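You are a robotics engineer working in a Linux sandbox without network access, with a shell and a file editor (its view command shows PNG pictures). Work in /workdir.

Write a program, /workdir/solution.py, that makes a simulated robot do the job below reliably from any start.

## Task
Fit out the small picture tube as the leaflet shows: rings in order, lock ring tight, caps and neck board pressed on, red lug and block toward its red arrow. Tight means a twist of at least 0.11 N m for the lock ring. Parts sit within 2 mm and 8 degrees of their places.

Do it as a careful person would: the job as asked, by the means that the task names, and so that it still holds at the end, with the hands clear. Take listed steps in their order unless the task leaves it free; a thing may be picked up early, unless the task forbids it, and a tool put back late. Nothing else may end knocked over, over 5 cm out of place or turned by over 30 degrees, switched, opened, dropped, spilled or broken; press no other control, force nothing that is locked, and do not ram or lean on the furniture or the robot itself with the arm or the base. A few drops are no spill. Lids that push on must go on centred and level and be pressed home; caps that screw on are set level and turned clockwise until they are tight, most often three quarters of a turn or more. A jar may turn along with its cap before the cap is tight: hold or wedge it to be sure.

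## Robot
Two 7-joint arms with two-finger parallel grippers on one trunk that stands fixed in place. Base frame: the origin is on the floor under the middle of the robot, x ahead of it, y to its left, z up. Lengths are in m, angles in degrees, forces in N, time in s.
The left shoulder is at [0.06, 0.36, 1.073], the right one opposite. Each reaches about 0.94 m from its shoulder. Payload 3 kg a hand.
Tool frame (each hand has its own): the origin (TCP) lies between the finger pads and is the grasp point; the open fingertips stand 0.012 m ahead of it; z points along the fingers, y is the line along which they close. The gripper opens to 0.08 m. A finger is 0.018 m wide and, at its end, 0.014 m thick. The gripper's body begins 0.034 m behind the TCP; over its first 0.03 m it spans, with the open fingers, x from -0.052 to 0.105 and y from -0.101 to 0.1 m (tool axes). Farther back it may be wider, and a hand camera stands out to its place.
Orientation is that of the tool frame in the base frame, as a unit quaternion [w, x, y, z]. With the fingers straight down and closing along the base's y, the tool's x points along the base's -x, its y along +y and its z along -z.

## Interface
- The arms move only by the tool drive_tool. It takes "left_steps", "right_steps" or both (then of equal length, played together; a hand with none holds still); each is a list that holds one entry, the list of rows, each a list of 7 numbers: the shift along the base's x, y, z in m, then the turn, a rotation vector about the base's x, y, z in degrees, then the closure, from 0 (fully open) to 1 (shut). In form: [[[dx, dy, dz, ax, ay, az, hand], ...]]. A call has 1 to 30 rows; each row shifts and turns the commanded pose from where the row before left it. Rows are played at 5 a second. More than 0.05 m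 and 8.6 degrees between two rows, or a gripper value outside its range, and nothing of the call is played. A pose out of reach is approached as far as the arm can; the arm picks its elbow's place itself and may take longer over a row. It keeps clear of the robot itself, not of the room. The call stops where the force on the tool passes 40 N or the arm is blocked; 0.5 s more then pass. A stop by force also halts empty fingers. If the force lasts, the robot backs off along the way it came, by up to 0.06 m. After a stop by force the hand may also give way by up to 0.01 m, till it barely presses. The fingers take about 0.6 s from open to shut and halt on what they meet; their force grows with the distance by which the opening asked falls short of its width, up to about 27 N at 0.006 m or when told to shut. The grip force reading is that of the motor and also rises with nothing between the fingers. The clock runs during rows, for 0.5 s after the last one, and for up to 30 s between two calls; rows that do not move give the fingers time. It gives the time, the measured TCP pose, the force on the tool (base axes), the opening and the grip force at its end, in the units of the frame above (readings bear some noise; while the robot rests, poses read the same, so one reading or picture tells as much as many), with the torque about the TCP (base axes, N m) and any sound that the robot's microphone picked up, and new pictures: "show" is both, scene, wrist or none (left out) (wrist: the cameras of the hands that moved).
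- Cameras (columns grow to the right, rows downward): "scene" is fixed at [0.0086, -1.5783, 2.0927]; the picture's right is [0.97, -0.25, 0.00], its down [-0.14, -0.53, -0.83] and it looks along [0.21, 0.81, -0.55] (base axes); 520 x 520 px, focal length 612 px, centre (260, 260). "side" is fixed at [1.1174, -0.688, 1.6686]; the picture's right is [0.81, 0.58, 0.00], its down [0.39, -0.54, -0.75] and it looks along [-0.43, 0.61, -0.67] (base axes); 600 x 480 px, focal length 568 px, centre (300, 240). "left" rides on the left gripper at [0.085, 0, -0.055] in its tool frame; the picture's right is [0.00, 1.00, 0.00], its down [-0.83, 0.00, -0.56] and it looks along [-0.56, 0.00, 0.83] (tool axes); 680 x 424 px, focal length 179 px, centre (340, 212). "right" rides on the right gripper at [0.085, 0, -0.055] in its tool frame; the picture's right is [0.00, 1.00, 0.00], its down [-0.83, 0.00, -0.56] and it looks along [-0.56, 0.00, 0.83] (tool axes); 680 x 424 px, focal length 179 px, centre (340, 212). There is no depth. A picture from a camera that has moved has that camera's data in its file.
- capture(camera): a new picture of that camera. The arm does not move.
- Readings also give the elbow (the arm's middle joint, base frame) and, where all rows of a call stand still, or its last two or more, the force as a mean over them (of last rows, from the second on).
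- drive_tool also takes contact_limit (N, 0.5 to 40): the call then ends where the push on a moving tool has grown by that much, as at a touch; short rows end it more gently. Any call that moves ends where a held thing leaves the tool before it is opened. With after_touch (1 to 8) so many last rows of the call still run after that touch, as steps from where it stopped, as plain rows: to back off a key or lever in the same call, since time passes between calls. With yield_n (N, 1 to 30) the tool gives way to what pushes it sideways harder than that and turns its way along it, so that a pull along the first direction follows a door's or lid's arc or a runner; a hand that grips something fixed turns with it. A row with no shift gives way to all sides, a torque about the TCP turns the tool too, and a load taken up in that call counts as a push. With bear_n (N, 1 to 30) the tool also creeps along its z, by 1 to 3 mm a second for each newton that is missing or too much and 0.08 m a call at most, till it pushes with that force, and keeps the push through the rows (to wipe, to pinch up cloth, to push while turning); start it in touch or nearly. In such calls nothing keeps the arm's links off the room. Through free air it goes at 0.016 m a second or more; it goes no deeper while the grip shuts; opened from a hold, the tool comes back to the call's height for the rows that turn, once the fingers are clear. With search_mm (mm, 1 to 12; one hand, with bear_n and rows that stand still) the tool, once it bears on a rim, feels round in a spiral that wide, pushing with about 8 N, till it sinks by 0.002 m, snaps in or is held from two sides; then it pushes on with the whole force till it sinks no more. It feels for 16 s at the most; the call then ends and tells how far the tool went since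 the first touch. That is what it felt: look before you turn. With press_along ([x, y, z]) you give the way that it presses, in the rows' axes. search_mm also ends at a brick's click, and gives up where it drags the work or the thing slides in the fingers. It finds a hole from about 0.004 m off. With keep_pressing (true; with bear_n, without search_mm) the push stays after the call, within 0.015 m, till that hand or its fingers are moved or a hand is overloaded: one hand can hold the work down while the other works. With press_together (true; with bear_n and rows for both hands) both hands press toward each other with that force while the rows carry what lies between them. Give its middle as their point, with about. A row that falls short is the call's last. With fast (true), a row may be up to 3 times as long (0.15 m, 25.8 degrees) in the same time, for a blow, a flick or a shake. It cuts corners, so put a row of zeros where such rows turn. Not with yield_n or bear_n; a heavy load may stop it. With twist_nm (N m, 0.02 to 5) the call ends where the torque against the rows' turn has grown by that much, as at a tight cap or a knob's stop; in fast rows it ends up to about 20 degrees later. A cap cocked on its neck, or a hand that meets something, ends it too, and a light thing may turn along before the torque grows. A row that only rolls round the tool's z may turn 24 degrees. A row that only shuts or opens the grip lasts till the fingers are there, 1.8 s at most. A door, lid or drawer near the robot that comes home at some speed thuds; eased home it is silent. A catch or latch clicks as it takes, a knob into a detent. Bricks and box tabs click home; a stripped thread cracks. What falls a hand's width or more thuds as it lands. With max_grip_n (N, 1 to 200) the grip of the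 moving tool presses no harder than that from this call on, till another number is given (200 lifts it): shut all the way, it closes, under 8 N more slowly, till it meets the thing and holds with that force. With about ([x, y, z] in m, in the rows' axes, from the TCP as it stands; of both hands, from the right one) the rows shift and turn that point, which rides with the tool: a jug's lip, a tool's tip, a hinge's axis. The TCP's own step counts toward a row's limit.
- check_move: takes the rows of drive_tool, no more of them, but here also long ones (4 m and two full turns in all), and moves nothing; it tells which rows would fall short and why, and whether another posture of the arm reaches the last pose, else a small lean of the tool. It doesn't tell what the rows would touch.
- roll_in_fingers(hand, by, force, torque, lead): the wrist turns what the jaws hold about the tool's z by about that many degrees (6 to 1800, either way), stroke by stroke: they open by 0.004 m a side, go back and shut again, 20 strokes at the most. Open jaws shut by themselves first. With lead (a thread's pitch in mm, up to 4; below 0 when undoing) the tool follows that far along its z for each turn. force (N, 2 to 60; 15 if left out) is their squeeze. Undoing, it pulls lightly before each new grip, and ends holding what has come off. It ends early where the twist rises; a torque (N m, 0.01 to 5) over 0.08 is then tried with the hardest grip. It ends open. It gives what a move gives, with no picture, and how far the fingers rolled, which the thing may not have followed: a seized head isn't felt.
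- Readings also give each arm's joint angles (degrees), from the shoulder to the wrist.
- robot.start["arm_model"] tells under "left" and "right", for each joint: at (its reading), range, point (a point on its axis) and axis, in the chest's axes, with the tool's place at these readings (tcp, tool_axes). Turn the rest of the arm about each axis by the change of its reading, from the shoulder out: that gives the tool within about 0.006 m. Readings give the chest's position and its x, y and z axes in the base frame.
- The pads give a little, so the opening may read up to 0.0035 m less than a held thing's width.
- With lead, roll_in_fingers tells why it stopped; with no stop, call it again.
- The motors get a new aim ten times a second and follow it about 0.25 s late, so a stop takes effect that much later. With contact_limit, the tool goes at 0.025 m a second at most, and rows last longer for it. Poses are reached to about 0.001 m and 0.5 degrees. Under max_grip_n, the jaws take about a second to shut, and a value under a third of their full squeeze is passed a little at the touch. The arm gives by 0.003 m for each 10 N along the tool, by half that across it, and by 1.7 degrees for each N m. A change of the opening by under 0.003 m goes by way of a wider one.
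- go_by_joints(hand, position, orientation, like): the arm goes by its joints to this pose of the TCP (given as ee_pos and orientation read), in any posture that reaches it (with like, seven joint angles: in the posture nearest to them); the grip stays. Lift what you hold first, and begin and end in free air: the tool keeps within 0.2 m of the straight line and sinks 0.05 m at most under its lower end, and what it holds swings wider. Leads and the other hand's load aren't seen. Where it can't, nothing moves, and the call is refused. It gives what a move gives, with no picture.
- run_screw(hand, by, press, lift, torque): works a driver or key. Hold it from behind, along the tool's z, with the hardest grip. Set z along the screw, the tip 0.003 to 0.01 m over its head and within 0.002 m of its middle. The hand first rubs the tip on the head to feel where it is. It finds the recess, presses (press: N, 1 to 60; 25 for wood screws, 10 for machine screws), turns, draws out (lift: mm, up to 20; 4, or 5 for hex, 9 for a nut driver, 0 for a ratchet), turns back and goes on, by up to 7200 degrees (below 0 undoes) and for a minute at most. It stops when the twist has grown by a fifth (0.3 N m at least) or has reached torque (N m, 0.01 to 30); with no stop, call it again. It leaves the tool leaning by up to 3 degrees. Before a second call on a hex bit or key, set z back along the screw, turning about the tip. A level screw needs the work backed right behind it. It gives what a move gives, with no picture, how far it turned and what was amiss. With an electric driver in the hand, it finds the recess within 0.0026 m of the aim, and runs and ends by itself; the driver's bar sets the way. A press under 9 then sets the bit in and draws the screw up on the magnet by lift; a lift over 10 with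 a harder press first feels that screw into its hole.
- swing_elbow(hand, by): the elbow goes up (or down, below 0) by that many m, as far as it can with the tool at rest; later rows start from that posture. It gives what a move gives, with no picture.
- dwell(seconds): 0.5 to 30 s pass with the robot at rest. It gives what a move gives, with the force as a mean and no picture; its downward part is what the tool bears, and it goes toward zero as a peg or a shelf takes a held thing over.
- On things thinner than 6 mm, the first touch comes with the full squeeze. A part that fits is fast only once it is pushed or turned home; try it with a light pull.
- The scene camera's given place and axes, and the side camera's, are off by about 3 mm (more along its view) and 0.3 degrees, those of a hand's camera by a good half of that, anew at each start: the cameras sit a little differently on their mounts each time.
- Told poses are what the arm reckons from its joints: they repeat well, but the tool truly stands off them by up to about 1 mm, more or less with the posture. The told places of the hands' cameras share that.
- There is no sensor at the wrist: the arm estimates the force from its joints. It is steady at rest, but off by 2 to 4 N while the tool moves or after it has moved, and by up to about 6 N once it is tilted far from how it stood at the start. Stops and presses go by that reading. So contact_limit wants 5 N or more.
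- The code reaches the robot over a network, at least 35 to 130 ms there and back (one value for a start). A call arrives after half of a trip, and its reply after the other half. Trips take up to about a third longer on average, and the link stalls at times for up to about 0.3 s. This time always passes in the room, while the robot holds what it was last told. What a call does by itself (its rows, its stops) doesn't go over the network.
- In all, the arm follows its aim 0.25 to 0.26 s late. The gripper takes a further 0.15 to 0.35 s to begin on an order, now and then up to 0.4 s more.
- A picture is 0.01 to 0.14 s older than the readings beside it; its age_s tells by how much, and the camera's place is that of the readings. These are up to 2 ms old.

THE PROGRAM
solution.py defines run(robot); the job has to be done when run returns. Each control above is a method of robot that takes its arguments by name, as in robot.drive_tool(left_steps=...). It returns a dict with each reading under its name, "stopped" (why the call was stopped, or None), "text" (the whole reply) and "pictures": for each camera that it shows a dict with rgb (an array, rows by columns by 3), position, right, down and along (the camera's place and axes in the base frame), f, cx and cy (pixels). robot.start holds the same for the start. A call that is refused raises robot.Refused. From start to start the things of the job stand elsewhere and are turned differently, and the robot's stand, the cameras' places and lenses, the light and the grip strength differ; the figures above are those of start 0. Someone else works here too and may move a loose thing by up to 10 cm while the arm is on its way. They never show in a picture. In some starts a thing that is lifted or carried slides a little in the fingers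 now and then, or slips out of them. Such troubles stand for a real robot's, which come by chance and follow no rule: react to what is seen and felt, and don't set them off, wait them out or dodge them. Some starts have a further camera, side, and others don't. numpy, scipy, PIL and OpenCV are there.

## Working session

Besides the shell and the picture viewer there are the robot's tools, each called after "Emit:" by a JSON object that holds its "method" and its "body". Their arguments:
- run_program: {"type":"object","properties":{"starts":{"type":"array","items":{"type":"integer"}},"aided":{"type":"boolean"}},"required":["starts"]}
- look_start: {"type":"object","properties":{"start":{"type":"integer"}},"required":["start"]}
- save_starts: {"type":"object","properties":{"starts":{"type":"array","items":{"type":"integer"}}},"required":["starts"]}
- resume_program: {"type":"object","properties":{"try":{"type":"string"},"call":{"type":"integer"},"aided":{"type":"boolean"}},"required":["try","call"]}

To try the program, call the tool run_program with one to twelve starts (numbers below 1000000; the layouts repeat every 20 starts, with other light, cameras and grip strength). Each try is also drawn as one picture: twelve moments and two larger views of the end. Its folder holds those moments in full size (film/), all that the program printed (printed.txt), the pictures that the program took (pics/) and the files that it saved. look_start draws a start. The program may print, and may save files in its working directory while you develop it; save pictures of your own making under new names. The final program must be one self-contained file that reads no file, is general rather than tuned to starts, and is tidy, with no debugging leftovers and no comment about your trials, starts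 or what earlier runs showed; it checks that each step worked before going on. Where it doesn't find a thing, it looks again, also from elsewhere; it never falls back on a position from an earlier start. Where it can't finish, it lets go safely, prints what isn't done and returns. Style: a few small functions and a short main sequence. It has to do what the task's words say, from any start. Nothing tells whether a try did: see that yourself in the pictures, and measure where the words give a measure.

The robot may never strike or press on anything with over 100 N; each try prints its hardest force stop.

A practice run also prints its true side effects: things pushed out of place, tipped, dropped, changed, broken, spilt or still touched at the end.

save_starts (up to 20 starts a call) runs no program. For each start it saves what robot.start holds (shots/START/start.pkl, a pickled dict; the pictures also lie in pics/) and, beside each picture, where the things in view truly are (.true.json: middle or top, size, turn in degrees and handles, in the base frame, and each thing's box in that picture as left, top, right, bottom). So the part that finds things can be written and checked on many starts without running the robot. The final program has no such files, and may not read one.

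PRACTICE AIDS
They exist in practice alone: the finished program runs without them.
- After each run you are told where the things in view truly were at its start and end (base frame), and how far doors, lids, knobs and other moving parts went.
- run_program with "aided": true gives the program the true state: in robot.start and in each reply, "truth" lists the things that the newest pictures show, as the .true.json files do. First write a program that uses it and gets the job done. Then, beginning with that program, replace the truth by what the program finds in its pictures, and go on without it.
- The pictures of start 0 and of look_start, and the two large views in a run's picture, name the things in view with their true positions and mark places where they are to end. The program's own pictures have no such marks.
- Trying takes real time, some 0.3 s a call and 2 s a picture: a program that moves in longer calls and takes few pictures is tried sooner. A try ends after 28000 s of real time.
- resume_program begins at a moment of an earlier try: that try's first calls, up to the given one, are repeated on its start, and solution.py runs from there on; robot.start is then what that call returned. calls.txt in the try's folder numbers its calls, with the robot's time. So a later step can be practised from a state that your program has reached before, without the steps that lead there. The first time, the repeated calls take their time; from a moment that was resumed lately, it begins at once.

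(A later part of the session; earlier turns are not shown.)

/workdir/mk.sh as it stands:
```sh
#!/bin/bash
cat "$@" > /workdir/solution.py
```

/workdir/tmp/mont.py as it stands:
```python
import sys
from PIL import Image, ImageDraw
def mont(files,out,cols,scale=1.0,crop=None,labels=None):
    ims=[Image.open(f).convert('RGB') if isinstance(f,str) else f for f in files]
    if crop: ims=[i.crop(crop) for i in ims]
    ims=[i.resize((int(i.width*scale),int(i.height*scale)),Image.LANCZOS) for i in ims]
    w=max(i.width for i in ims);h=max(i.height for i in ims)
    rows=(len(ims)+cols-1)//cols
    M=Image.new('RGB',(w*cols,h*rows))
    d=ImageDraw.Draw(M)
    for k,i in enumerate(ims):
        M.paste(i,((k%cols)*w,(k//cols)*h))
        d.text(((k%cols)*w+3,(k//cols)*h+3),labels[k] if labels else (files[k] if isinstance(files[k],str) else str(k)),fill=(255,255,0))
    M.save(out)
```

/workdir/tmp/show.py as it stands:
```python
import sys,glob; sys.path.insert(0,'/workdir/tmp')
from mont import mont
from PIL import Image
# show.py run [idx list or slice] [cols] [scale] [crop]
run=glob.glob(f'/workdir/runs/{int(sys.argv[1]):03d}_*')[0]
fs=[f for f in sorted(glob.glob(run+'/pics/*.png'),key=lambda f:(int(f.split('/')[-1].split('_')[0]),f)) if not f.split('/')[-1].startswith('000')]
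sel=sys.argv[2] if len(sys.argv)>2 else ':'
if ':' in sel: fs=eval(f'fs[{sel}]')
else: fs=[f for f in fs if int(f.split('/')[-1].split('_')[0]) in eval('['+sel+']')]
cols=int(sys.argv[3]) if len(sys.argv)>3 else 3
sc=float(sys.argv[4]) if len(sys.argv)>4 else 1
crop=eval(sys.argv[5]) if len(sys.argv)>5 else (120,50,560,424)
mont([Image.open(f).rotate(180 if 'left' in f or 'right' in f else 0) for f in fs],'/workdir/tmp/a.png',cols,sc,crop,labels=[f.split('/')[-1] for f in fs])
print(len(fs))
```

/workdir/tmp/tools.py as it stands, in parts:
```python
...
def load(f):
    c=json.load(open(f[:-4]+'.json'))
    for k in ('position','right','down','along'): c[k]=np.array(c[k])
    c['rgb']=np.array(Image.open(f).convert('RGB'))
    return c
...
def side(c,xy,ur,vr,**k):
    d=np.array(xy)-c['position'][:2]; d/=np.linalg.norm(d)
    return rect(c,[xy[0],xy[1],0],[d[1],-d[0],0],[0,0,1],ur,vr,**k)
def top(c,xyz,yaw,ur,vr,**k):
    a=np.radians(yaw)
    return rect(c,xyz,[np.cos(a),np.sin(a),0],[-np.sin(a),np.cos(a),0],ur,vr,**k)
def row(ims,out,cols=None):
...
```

View /workdir/tmp/a.png

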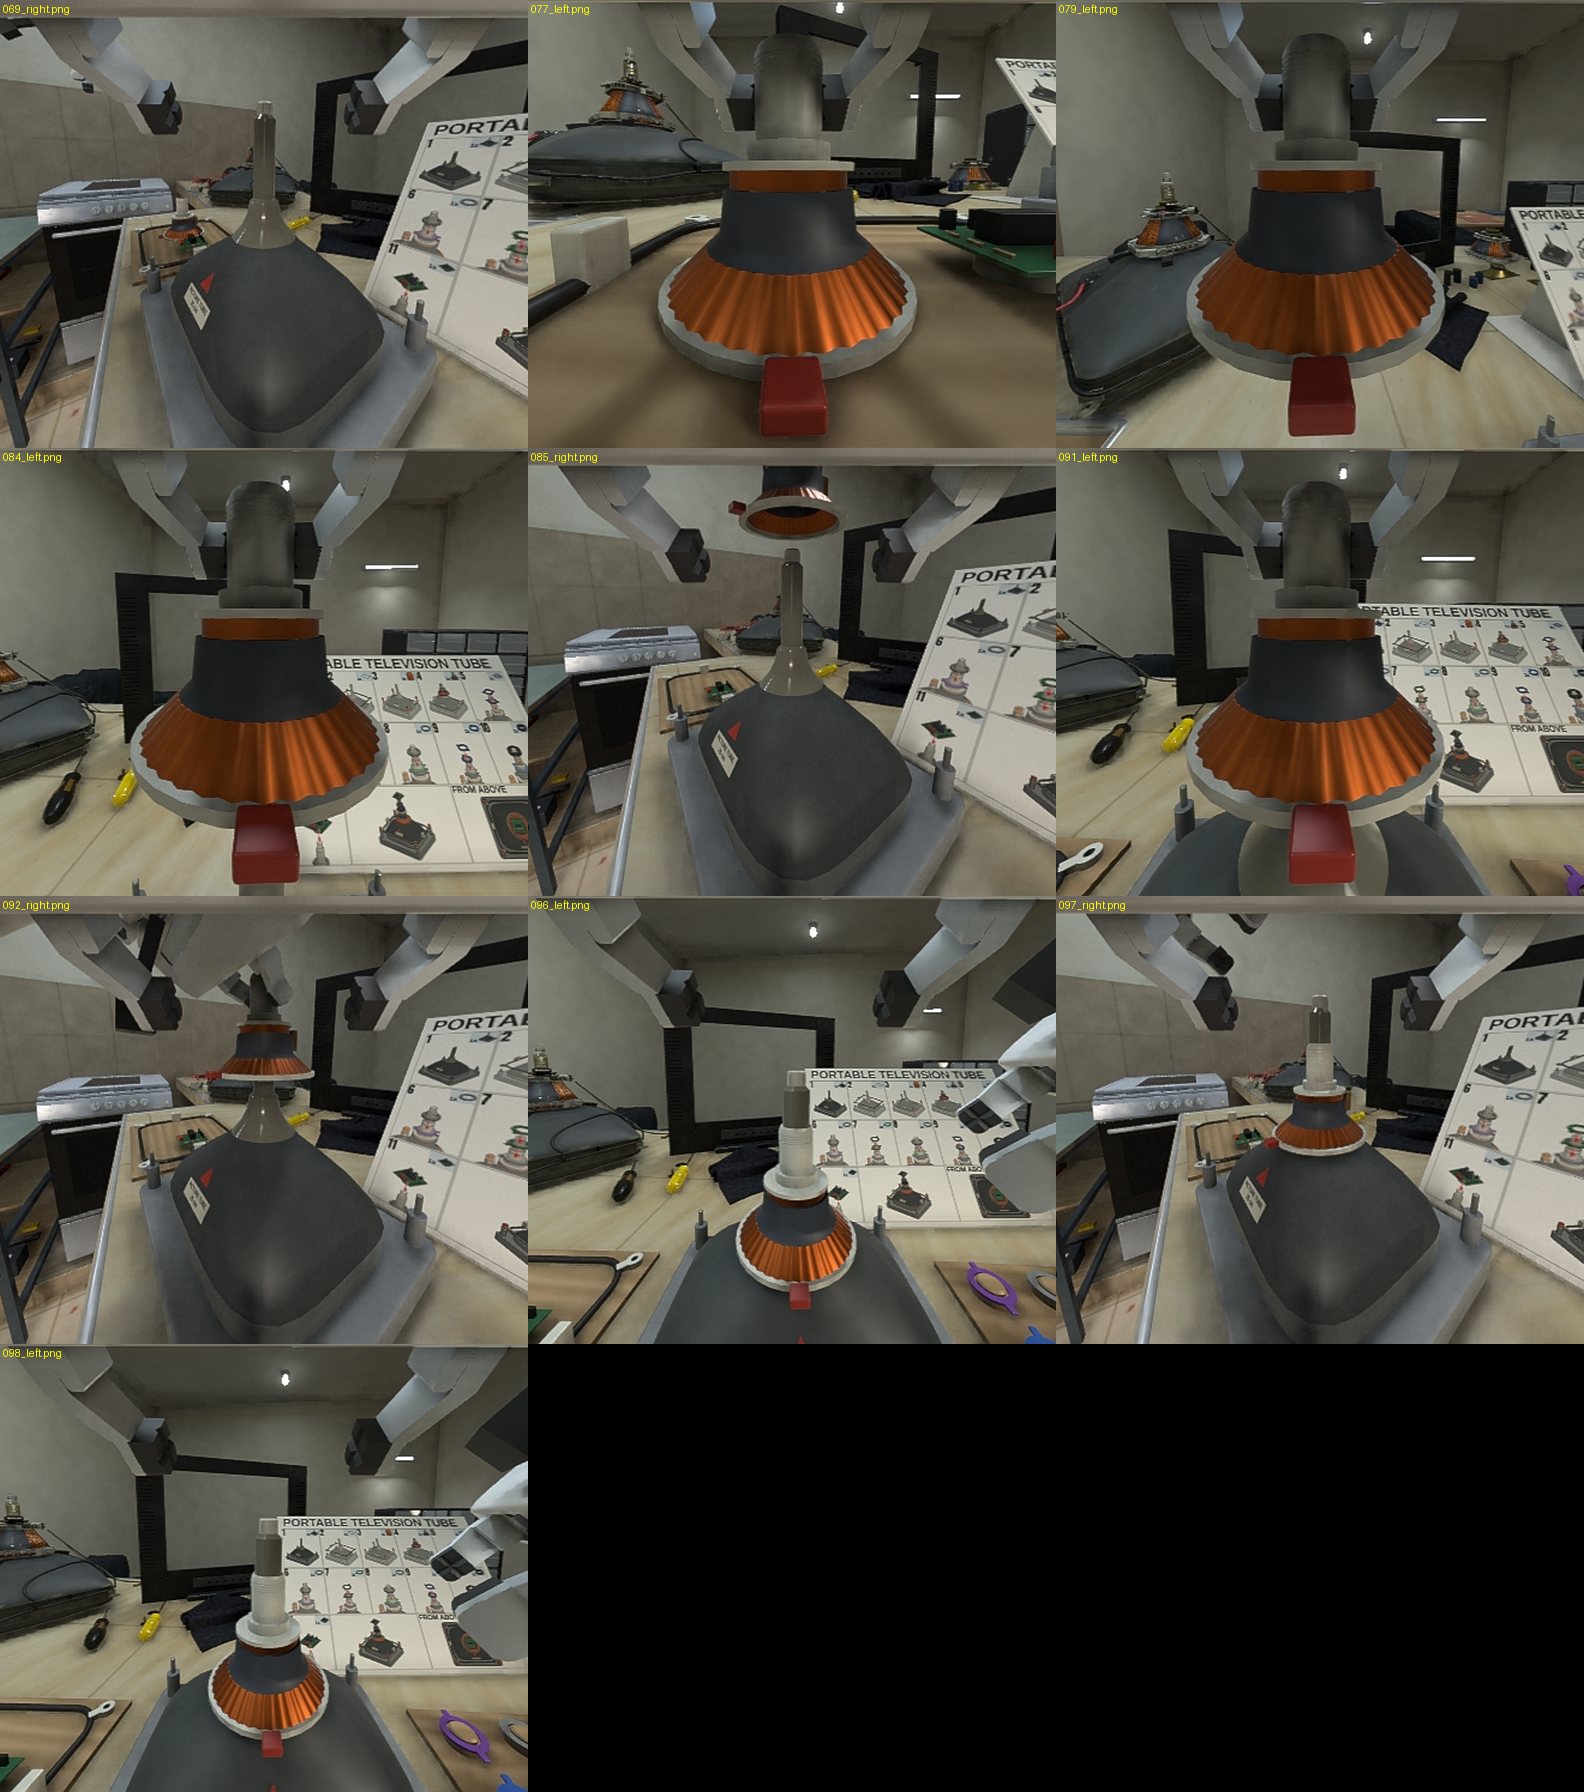

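```bash
cd /workdir; python3 - <<'E'
import sys; sys.path.insert(0,'tmp')
from tools import *
ims=[]
for i in range(20):
    seen={}
    for f in glob.glob(f'shots/{i}/pics/*.true.json'):
        for t in json.load(open(f))['things']: seen[(t['name'],tuple(t['centre']))]=t
    lock=[t for t in seen.values() if t['name']=='lock ring'][0]['centre']
    r=load(f'shots/{i}/pics/000_right.png'); l=load(f'shots/{i}/pics/000_left.png')
    o=[lock[0],lock[1],0.9]
    a=top(l,o,-90,(-900,-230),(-300,250),s=0.42,tick=100); b=top(r,o,-90,(-230,400),(-300,250),s=0.42,tick=100)
    M=Image.new('RGB',(a.width+b.width,a.height)); M.paste(a,(0,0)); M.paste(b,(a.width,0)); ImageDraw.Draw(M).text((30,3),str(i),fill=(255,0,0))
    ims.append(M)
row(ims,'tmp/a.png',3)
im=Image.open('shots/0/pics/000_side.png').crop((0,0,360,160)).resize((1080,480),Image.LANCZOS)
im2=Image.open('shots/11/pics/000_side.png').crop((330,60,520,230)).resize((536,480),Image.LANCZOS)
row([im,im2],'tmp/b.png')
E
```

```text
(no output)
```

View /workdir/tmp/a.png

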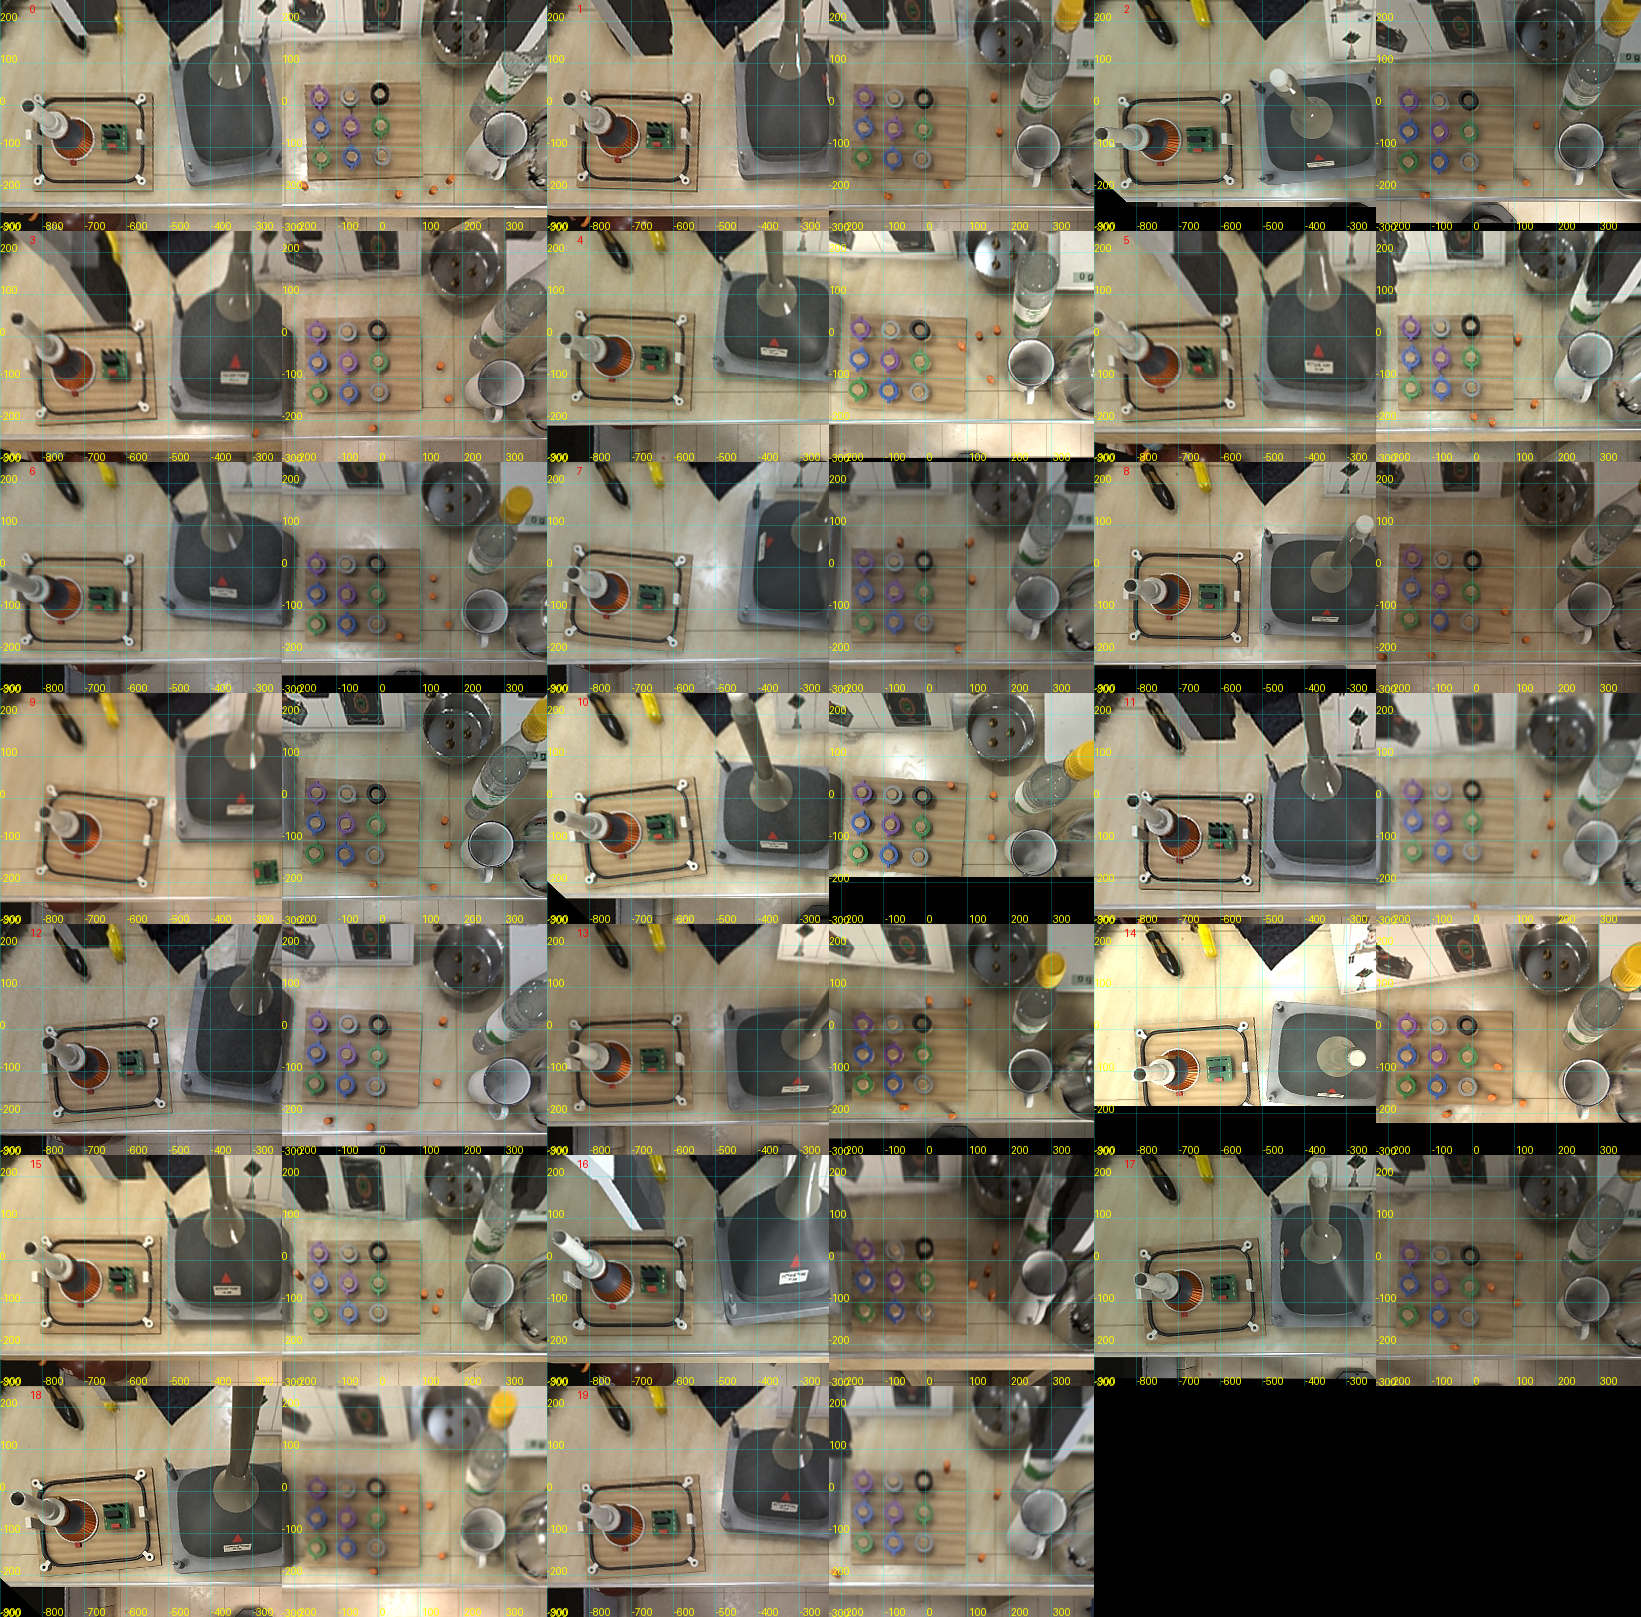

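View /workdir/tmp/b.png

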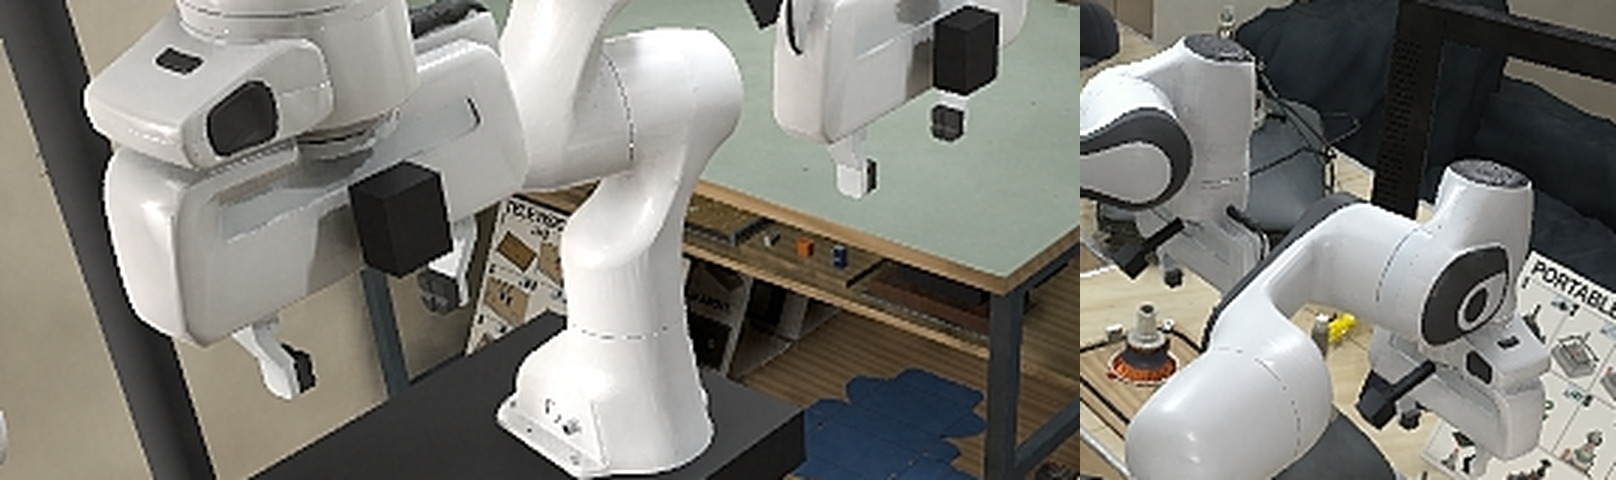

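```bash
cd /workdir; python3 - <<'E'
import sys; sys.path.insert(0,'tmp')
from tools import *
L=lambda n,h='left': load(f'runs/004_start2/pics/{n:03d}_{h}.png')
C=[0.512,0.463]
row([top(L(9),C+[0.9145],-88,(-135,-85),(-115,-65),s=8,tick=5),top(L(19),C+[0.9145],-88,(85,135),(-115,-65),s=8,tick=5),top(L(16),C+[0.934],-88,(90,140),(-25,25),s=8,tick=5),top(L(14),C+[0.934],-88,(-140,-90),(-25,25),s=8,tick=5),
top(L(14),C+[0.924],-88,(20,100),(-40,40),s=5,tick=10,gain=1.5),top(L(14),C+[0.937],-88,(20,100),(-40,40),s=5,tick=10,gain=1.5),
top(L(43,'right'),[0.53,-0.221,0.921],-90,(-33,33),(-33,33),s=6,tick=5,gain=1.5),top(L(43,'right'),[0.598,-0.221,0.929],-90,(-33,33),(-33,33),s=6,tick=5,gain=2),
top(L(14),C+[1.003],-88,(-70,-10),(-30,30),s=6,tick=5),top(L(14),C+[0.912],-88,(-100,20),(-70,60),s=3,tick=10),side(L(12),[0.508,0.574],(-25,25),(900,945),s=8,tick=5),side(L(41,'right'),[0.385,-0.113],(-15,15),(895,925),s=12,tick=5),
],'tmp/a.png',4)
E
```

```text
(no output)
```

View /workdir/tmp/a.png

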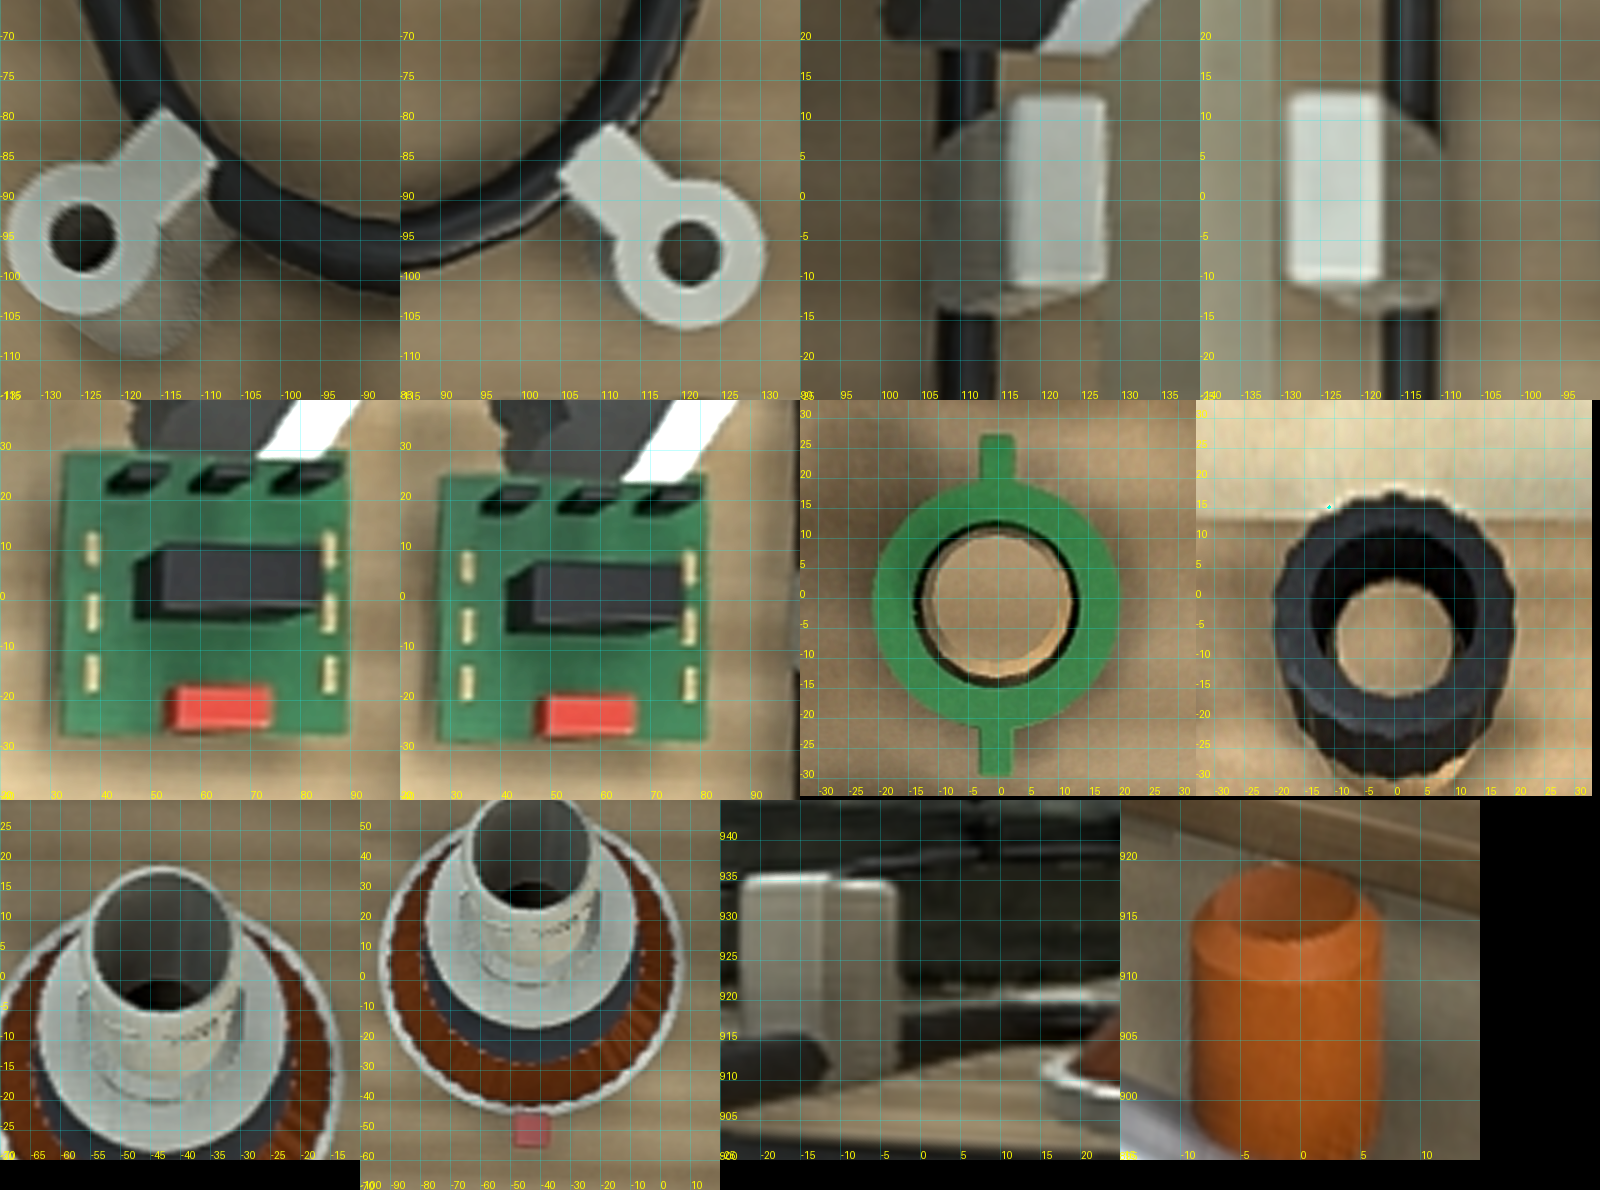

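```bash
cd /workdir; cat > dev/base.py <<'E'
import numpy as np, cv2, pickle, time
from scipy.spatial.transform import Rotation as Rot
from PIL import Image
np.set_printoptions(precision=4,suppress=True,linewidth=200)
def R_of(q): return Rot.from_quat([q[1],q[2],q[3],q[0]])
DOWN = R_of([0,0,1,0])
def tool(yaw=0,pitch=0,roll=0):
    return Rot.from_euler('ZYX',[yaw,-pitch,roll],degrees=True)*DOWN
def rz(a): return Rot.from_euler('z',a,degrees=True)
CAM=np.array([0.085,0,-0.055])
class Arm:
    def __init__(s,robot,name):
        s.r=robot; s.n=name; s.last=robot.start; s.grip=0.0 if robot.start[name+'_finger_gap']>0.079 else 1.0
        s.sync()
    def sync(s): s.cp=s.p; s.cR=s.R
    @property
    def p(s): return np.array(s.last[s.n+'_ee_pos'])
    @property
    def R(s): return R_of(s.last[s.n+'_orientation'])
    def ang(s,R=None):
        y,p,r=((s.cR if R is None else R)*DOWN.inv()).as_euler('ZYX',degrees=True)
        c=50 if s.n=='right' else -50
        c+=np.degrees(np.arctan2(s.p[1]-(0.36 if s.n=='left' else -0.36),s.p[0]-0.06))
        return np.array([(y-c+180)%360-180+c,-p,r])
    def drive(s,rows,**k):
        s.last=s.r.drive_tool(**{s.n+'_steps':[[list(map(float,r)) for r in rows]]},**k)
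        for r in rows: s.cp=s.cp+np.array(r[:3]); s.cR=Rot.from_rotvec(r[3:6],degrees=True)*s.cR
        if s.last['stopped'] or set(k)-{'contact_limit','max_grip_n','show'}: s.sync()
        if s.last['stopped']: print('  STOP',s.last['stopped'][:110])
        return s.last
    def go(s,p,ang=None,step=0.04,turn=8,grip=None,**k):
        if grip is not None: s.grip=grip
        a0=s.ang(); a1=a0 if ang is None else np.array(list(ang)+[0]*(3-len(ang)),float)
        p=np.array(p,float); d=p-s.cp
        n=max(1,int(np.ceil(max(np.linalg.norm(d)/step,np.linalg.norm(a1-a0)/turn))))
        Rs=[s.cR]+[tool(*(a0+(a1-a0)*(i+1)/n)) for i in range(n)]
        rows=[list(d/n)+list((Rs[i+1]*Rs[i].inv()).as_rotvec(degrees=True))+[s.grip] for i in range(n)]
        while rows:
            r=s.drive(rows[:30],**k); rows=rows[30:]
            if r['stopped']: break
        return r
    def up(s,dz,**k): return s.go(s.cp+[0,0,dz],**k)
    def shut(s,g=1,**k):
        s.grip=g; return s.drive([[0,0,0,0,0,0,g]]*2,**k)
    def still(s,n=4,**k): return s.drive([[0,0,0,0,0,0,s.grip]]*n,**k)
    def look(s):
        r=s.r.capture(camera=s.n); s.truth=r.get('truth'); return r['pictures'][s.n]
    def tell(s,*names):
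        for t in s.truth or []:
            if any(n in t['name'] for n in names): print('   ',t['name'],t['centre'],t['yaw'],t['tilt'],t['foot_top_z'])
SKIP=('clock','left_','right_','chest','left joints','right joints')
def brief(a,tag=''):
    r=a.last;n=a.n
    print(tag,'t',r['clock'],'p',r[n+'_ee_pos'],a.ang(a.R).round(1),'F',r[n+'_ft_force'],'T',r[n+'_ft_torque'],'gap',r[n+'_finger_gap'],[x[:200] for x in r['text'].split('\n') if not x.startswith(SKIP) and not x.startswith('stopped')])
def view(a,tgt,dist,yaw,pitch):
    R=tool(yaw,pitch)
    d=R.apply([-0.70,0,0.714])
    c=np.array(tgt)-d*dist
    a.go(c-R.apply(CAM),(yaw,pitch))
    return a.look()
E
cat > dev/e4.py <<'E'
def run(robot):
    a=Arm(robot,'right'); l=Arm(robot,'left')
    T=np.array([0.538,0.134,0]); C=np.array([0.512,0.463,0])
    l.up(0.05)
    l.go([0.5,0.55,1.2],(-88,10))
    for i in range(6):
        l.go(l.cp+[0.0005,0,0]); print((l.p-l.cp)*1000,l.ang(l.R)-l.ang())
    for i in range(3):
        l.still(); print('s',(l.p-l.cp)*1000,l.ang(l.R)-l.ang())
    for i in range(4):
        l.go(l.cp+[0.03*(-1)**i,0,0.02*(-1)**i]); print('m',(l.p-l.cp)*1000,l.ang(l.R)-l.ang())
        l.still(); print('s',(l.p-l.cp)*1000,l.ang(l.R)-l.ang())
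    H=C+rz(-88).apply([-0.119,0,0.930])
    l.go(H+[0,0,0.1],(-88,10),grip=0.4); l.look()
    l.go(H,step=0.02,contact_limit=8); brief(l); l.look()
    l.shut(); brief(l,'shut'); l.look(); l.tell('coil')
    l.up(0.03,step=0.01); l.still(); brief(l,'lift');l.look(); l.tell('coil')
    l.up(0.25); l.still(); brief(l,'lift');l.look(); l.tell('coil')
    H2=T+rz(-85).apply([-0.119,0,1.21])
    l.go(H2,(-85,10)); l.look(); l.tell('coil')
    l.up(-0.19);l.look(); l.tell('coil')
    view(a,[0.538,0.02,0.98],0.2,60,20)
    r=l.up(-0.045,step=0.003,contact_limit=6); brief(l); l.look(); l.tell('coil'); a.look()
    l.shut(0.4); l.look(); l.up(0.1); l.look(); l.tell('coil');a.look()
E
./mk.sh dev/base.py dev/e4.py
```

```text
(no output)
```

Emit:
{"method": "run_program", "body": {"starts": [2], "aided": true}}

```text
start 2: the program ran to its end; ended at 50 s after 45 calls; force stops 0; side effects: none; picture: runs/006_start2/film.png
truly, at the start (base frame, m): small picture tube middle [0.538, 0.134, 1.031], turned -85.0 degrees; degaussing coil middle [0.512, 0.463, 0.92], turned -88.0 degrees; small yoke middle [0.509, 0.505, 0.955], turned -88.0 degrees; magnet ring middle [0.53, -0.153, 0.919], turned -9.0 degrees; magnet ring middle [0.598, -0.085, 0.919], turned 0.0 degrees; spacer ring middle [0.462, -0.221, 0.919], turned -90.0 degrees; magnet ring middle [0.462, -0.085, 0.919], turned -9.0 degrees; magnet ring middle [0.53, -0.221, 0.919], turned 0.0 degrees; spacer ring middle [0.598, -0.153, 0.919], turned -90.0 degrees; magnet ring middle [0.53, -0.085, 0.919], turned -9.0 degrees; magnet ring middle [0.462, -0.153, 0.919], turned 0.0 degrees; push-on cap middle [0.403, -0.245, 0.908], turned -169.0 degrees; push-on cap middle [0.549,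 -0.372, 0.908], turned 142.0 degrees; push-on cap middle [0.415, -0.349, 0.908], turned -163.0 degrees; push-on cap middle [0.385, -0.113, 0.908], turned 41.0 degrees; lock ring middle [0.598, -0.221, 0.923], turned -90.0 degrees
truly, at the end (base frame, m): small picture tube middle [0.538, 0.134, 1.031], turned -85.0 degrees; degaussing coil middle [0.538, 0.134, 0.972], turned -85.0 degrees; small yoke middle [0.509, 0.505, 0.955], turned -88.0 degrees; magnet ring middle [0.53, -0.153, 0.919], turned -9.0 degrees; magnet ring middle [0.598, -0.085, 0.919], turned 0.0 degrees; spacer ring middle [0.462, -0.221, 0.919], turned -90.0 degrees; magnet ring middle [0.462, -0.085, 0.919], turned -9.0 degrees; magnet ring middle [0.53, -0.221, 0.919], turned 0.0 degrees; spacer ring middle [0.598, -0.153, 0.919], turned -90.0 degrees; magnet ring middle [0.53, -0.085, 0.919], turned -9.0 degrees; magnet ring middle [0.462, -0.153, 0.919], turned 0.0 degrees; push-on cap middle [0.403, -0.245, 0.908], turned -169.0 degrees; push-on cap middle [0.549, -0.372, 0.908], turned 142.0 degrees; push-on cap middle [0.415, -0.349, 0.908], turned -163.0 degrees; push-on cap middle [0.385, -0.113, 0.908], turned 41.0 degrees; lock ring middle [0.598, -0.221, 0.923], turned -90.0 degrees
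[-0.9 -0.7  0.4] [ 0.1106 -0.0138  0.0597]
[-0.2 -0.5  0.5] [ 0.1106 -0.0138  0.0597]
[-0.6 -0.6  0.4] [ 0.1106 -0.0138  0.0597]
[-1.1 -0.6  0.4] [ 0.1106 -0.0138  0.0597]
[ 0.  -0.3  0.3] [ 0.1106 -0.0138  0.0597]
[-0.4 -0.4  0.2] [ 0.1106 -0.0138  0.0597]
s [-0.4 -0.3  0.2] [ 0.1106 -0.0138  0.0597]
s [-0.4 -0.3  0.2] [ 0.1106 -0.0138  0.0597]
s [-0.4 -0.3  0.2] [ 0.1106 -0.0138  0.0597]
m [-1.  -0.1 -0.1] [ 0.1106 -0.0138  0.0597]
s [-0.6 -0.7 -0.2] [ 0.1106 -0.0138  0.0597]
m [-0.9 -0.9  0.4] [ 0.1106 -0.0138  0.0597]
s [-0.9 -1.   0.4] [ 0.1106 -0.0138  0.0597]
m [-0.9  0.   0.9] [ 0.1106 -0.0138  0.0597]
s [-0.4 -1.   0.5] [ 0.0344  0.0585 -0.0164]
m [ 0.4 -2.  -0.5] [ 0.0344  0.0585 -0.0164]
s [-0.8 -0.9  0.4] [ 0.1106 -0.0138  0.0597]
 t 29.2 p [0.5074, 0.5816, 0.9297] [-87.9  10.    0.1] F [-0.1, 0.8, -0.5] T [-0.14, -0.08, 0.13] gap 0.048 []
shut t 30.7 p [0.5071, 0.5816, 0.9305] [-88.   10.1  -0. ] F [1.8, 1.0, 0.2] T [0.05, 0.05, 0.16] gap 0.0237 []
    degaussing coil [0.511, 0.463, 0.92] -88.0 0 [0.907, 0.934]
lift t 33.5 p [0.5077, 0.5815, 0.96] [-88.    9.7  -0. ] F [-0.1, 0.5, -1.1] T [0.01, -0.05, 0.06] gap 0.0237 []
    degaussing coil [0.512, 0.464, 0.942] -88.0 4 [0.919, 0.964]
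lift t 36.9 p [0.5079, 0.5816, 1.2099] [-88.    9.7  -0. ] F [0.6, 0.3, -0.7] T [0.21, -0.01, 0.23] gap 0.0237 []
    degaussing coil [0.512, 0.464, 1.191] -88.0 4 [1.169, 1.213]
    degaussing coil [0.537, 0.135, 1.192] -85.0 4 [1.17, 1.214]
    degaussing coil [0.538, 0.135, 1.002] -85.0 4 [0.98, 1.024]
  STOP stopped in row 16 (left hand): the force on the tool changed by as much as was asked; the commanded pose now l
 t 47.3 p [0.5276, 0.252, 0.9827] [-85.   10.8   0.3] F [0.3, 1.7, 1.7] T [-0.34, 0.07, -0.16] gap 0.0237 []
    degaussing coil [0.538, 0.134, 0.972] -85.0 0 [0.959, 0.986]
    degaussing coil [0.538, 0.134, 0.972] -85.0 0 [0.959, 0.986]
```

```bash
cd /workdir; cut -c1-250 runs/006*/printed.txt; python3 tmp/show.py 6 : 3 0.8 "(0,50,680,424)"
```

```text
[-0.9 -0.7  0.4] [ 0.1106 -0.0138  0.0597]
[-0.2 -0.5  0.5] [ 0.1106 -0.0138  0.0597]
[-0.6 -0.6  0.4] [ 0.1106 -0.0138  0.0597]
[-1.1 -0.6  0.4] [ 0.1106 -0.0138  0.0597]
[ 0.  -0.3  0.3] [ 0.1106 -0.0138  0.0597]
[-0.4 -0.4  0.2] [ 0.1106 -0.0138  0.0597]
s [-0.4 -0.3  0.2] [ 0.1106 -0.0138  0.0597]
s [-0.4 -0.3  0.2] [ 0.1106 -0.0138  0.0597]
s [-0.4 -0.3  0.2] [ 0.1106 -0.0138  0.0597]
m [-1.  -0.1 -0.1] [ 0.1106 -0.0138  0.0597]
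s [-0.6 -0.7 -0.2] [ 0.1106 -0.0138  0.0597]
m [-0.9 -0.9  0.4] [ 0.1106 -0.0138  0.0597]
s [-0.9 -1.   0.4] [ 0.1106 -0.0138  0.0597]
m [-0.9  0.   0.9] [ 0.1106 -0.0138  0.0597]
s [-0.4 -1.   0.5] [ 0.0344  0.0585 -0.0164]
m [ 0.4 -2.  -0.5] [ 0.0344  0.0585 -0.0164]
s [-0.8 -0.9  0.4] [ 0.1106 -0.0138  0.0597]
 t 29.2 p [0.5074, 0.5816, 0.9297] [-87.9  10.    0.1] F [-0.1, 0.8, -0.5] T [-0.14, -0.08, 0.13] gap 0.048 []
shut t 30.7 p [0.5071, 0.5816, 0.9305] [-88.   10.1  -0. ] F [1.8, 1.0, 0.2] T [0.05, 0.05, 0.16] gap 0.0237 []
    degaussing coil [0.511, 0.463, 0.92] -88.0 0 [0.907, 0.934]
lift t 33.5 p [0.5077, 0.5815, 0.96] [-88.    9.7  -0. ] F [-0.1, 0.5, -1.1] T [0.01, -0.05, 0.06] gap 0.0237 []
    degaussing coil [0.512, 0.464, 0.942] -88.0 4 [0.919, 0.964]
lift t 36.9 p [0.5079, 0.5816, 1.2099] [-88.    9.7  -0. ] F [0.6, 0.3, -0.7] T [0.21, -0.01, 0.23] gap 0.0237 []
    degaussing coil [0.512, 0.464, 1.191] -88.0 4 [1.169, 1.213]
    degaussing coil [0.537, 0.135, 1.192] -85.0 4 [1.17, 1.214]
    degaussing coil [0.538, 0.135, 1.002] -85.0 4 [0.98, 1.024]
  STOP stopped in row 16 (left hand): the force on the tool changed by as much as was asked; the commanded pose now l
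 t 47.3 p [0.5276, 0.252, 0.9827] [-85.   10.8   0.3] F [0.3, 1.7, 1.7] T [-0.34, 0.07, -0.16] gap 0.0237 []
    degaussing coil [0.538, 0.134, 0.972] -85.0 0 [0.959, 0.986]
    degaussing coil [0.538, 0.134, 0.972] -85.0 0 [0.959, 0.986]
13
```

View /workdir/tmp/a.png

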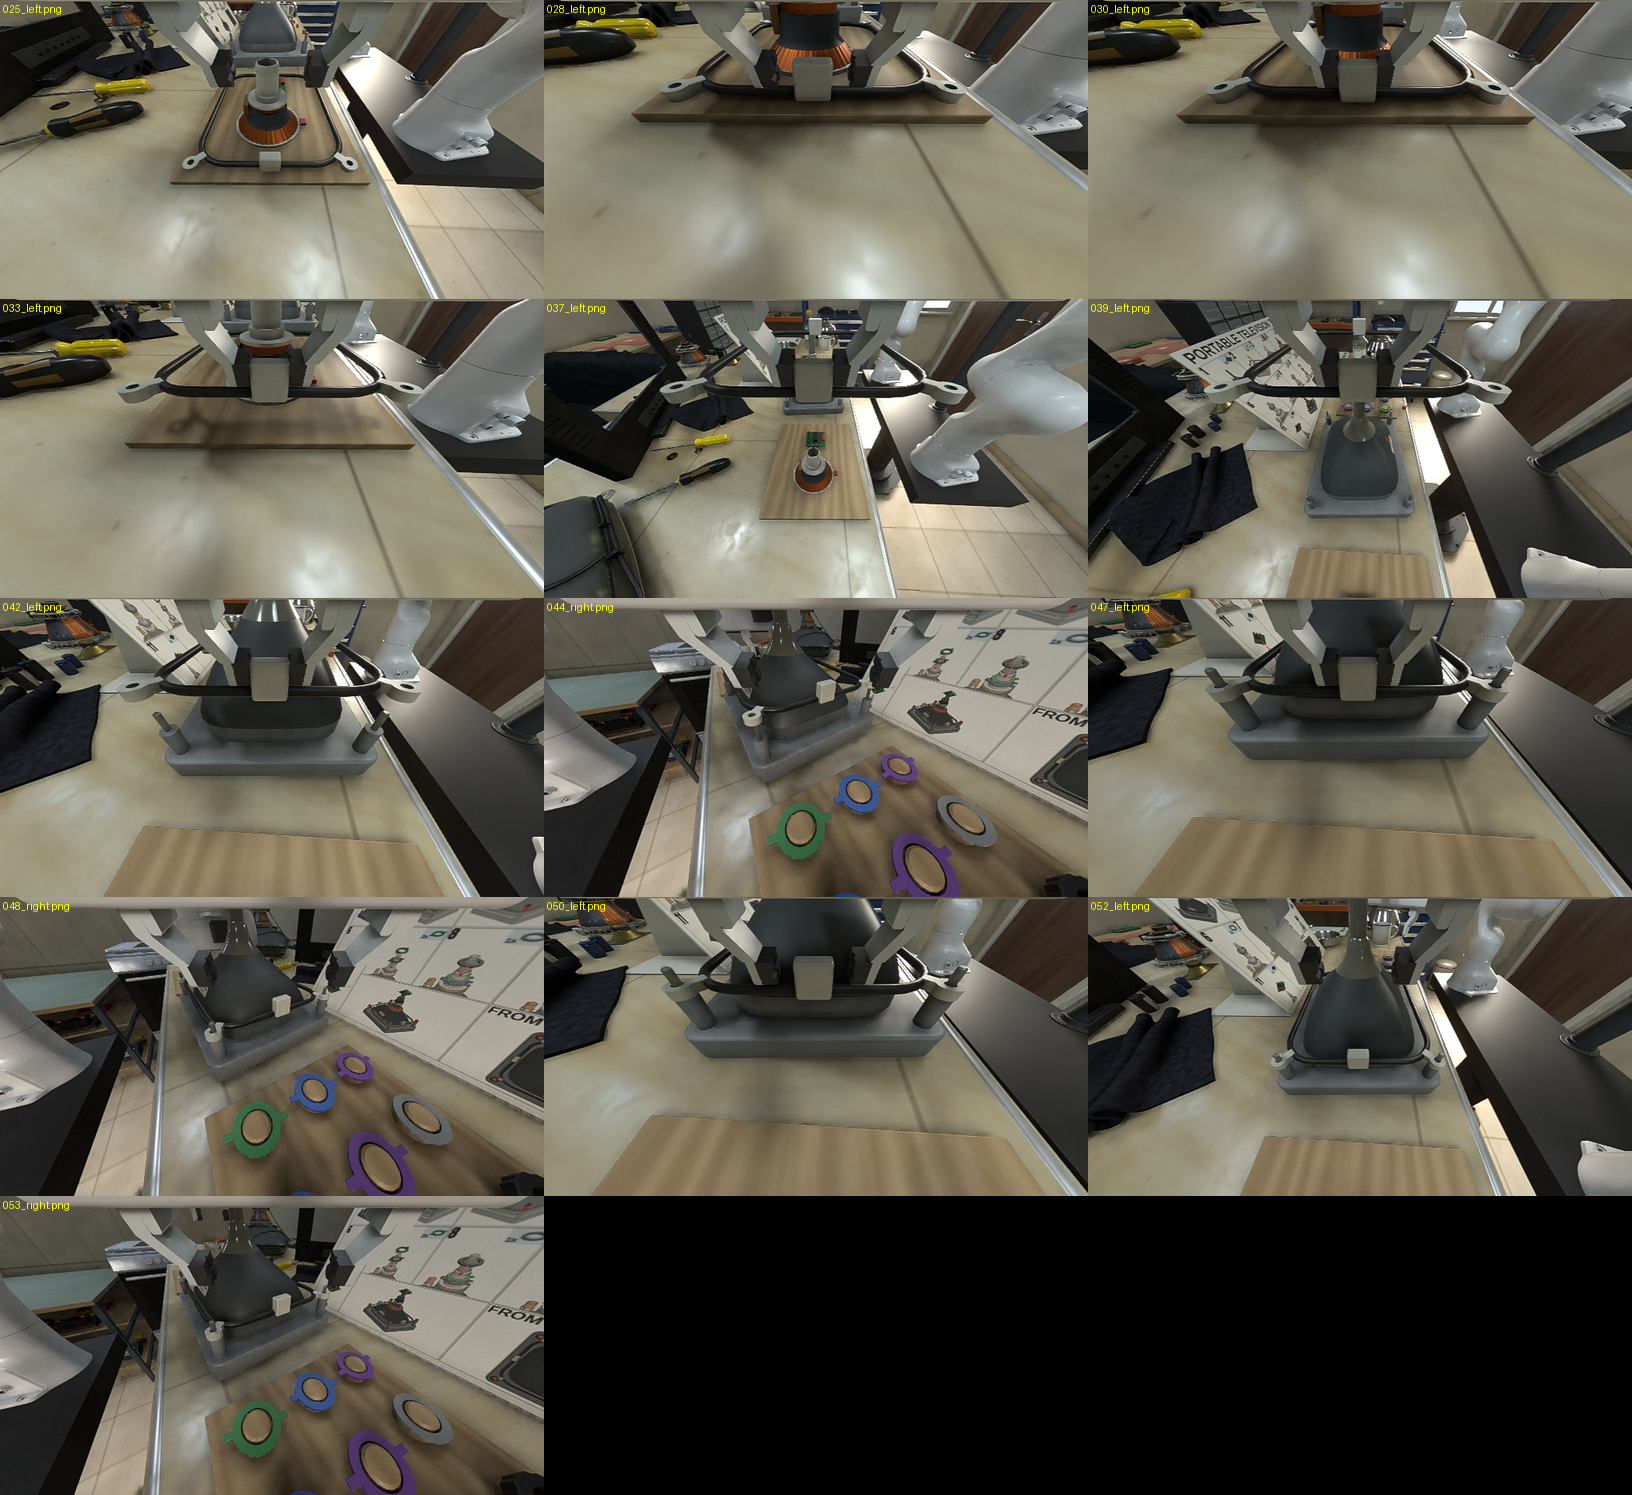

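```bash
cd /workdir; cat >> dev/base.py <<'E'
def fine(a,p,ang,n=3,tol=0.0003):
    a.go(p,ang)
    for i in range(n):
        e=np.array(p)-a.p
        if np.linalg.norm(e)<tol: break
        a.go(a.cp+e*0.8)
def hi(head,th): return (head+180,-th)
def hiL(head,th): return (head-180,-th)
def at(pt,ang,local): return np.array(pt)-tool(*ang).apply(local)
def ramp(a,n,dz,fmax=30):
    for i in range(n):
        a.drive([[0,0,-dz,0,0,0,a.grip]]+[[0,0,0,0,0,0,a.grip]]*2)
        r=a.last
        print('   z %.4f cmd %.4f'%(a.p[2],a.cp[2]),r[a.n+'_ft_force'],[x[:100] for x in r['text'].split('\n') if not x.startswith(SKIP)])
        if r[a.n+'_ft_force'][2]>fmax: break
E
cat > dev/e5.py <<'E'
def run(robot):
    a=Arm(robot,'right'); l=Arm(robot,'left')
    T=np.array([0.538,0.134,0])
    l.go([0.45,0.5,1.2],(-88,0),grip=0)
    a.up(0.1)
    post=T+rz(-85).apply([0.119,-0.095,0])
    cap=np.array([0.403,-0.245,0.9175])
    a.go(cap+[0,0,0.1],(0,0),grip=0.5)
    fine(a,cap,(0,0)); a.shut(); brief(a,'cap'); a.up(0.12); a.look()
    fine(a,post+[0,0,1.003],(0,0)); a.look(); a.tell('cap')
    ramp(a,22,0.001,25)
    a.look(); a.tell('cap')
    a.up(0.004); a.shut(0.5); a.up(0.03); a.look(); a.tell('cap')
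    a.go(a.cp+[0,-0.15,0.1])
    # yoke, camera on top
    Y=np.array([0.514,0.505,0.988]); g=hiL(-20,45)
    l.go(Y+[0,0,0.12],g,grip=0.3); l.look()
    fine(l,Y,g); l.shut(); brief(l,'yoke'); l.look()
    l.up(0.27); g=hiL(-17,45)
    fine(l,T+[0,0,1.258],g); l.look()
    l.up(-0.08,step=0.01,contact_limit=8);l.look()
    l.up(-0.072,step=0.01,contact_limit=8); brief(l,'down')
    ramp(l,10,0.001,15); l.look(); l.tell('yoke')
    l.up(0.004); brief(l,'unload')
    for i in range(5):
        l.go(l.cp,l.ang()+[3,0,0]); l.still(); brief(l,'turn')
    l.look(); l.tell('yoke','tube')
    l.go(l.cp,l.ang()-[15,0,0])
    for i in range(4):
        l.up(0.002); l.still(); brief(l,'pull')
    l.look(); l.tell('yoke','tube')
    l.up(-0.008); l.shut(0.2); l.up(0.12); l.look(); l.tell('yoke','tube')
E
./mk.sh dev/base.py dev/e5.py
```

```text
(no output)
```

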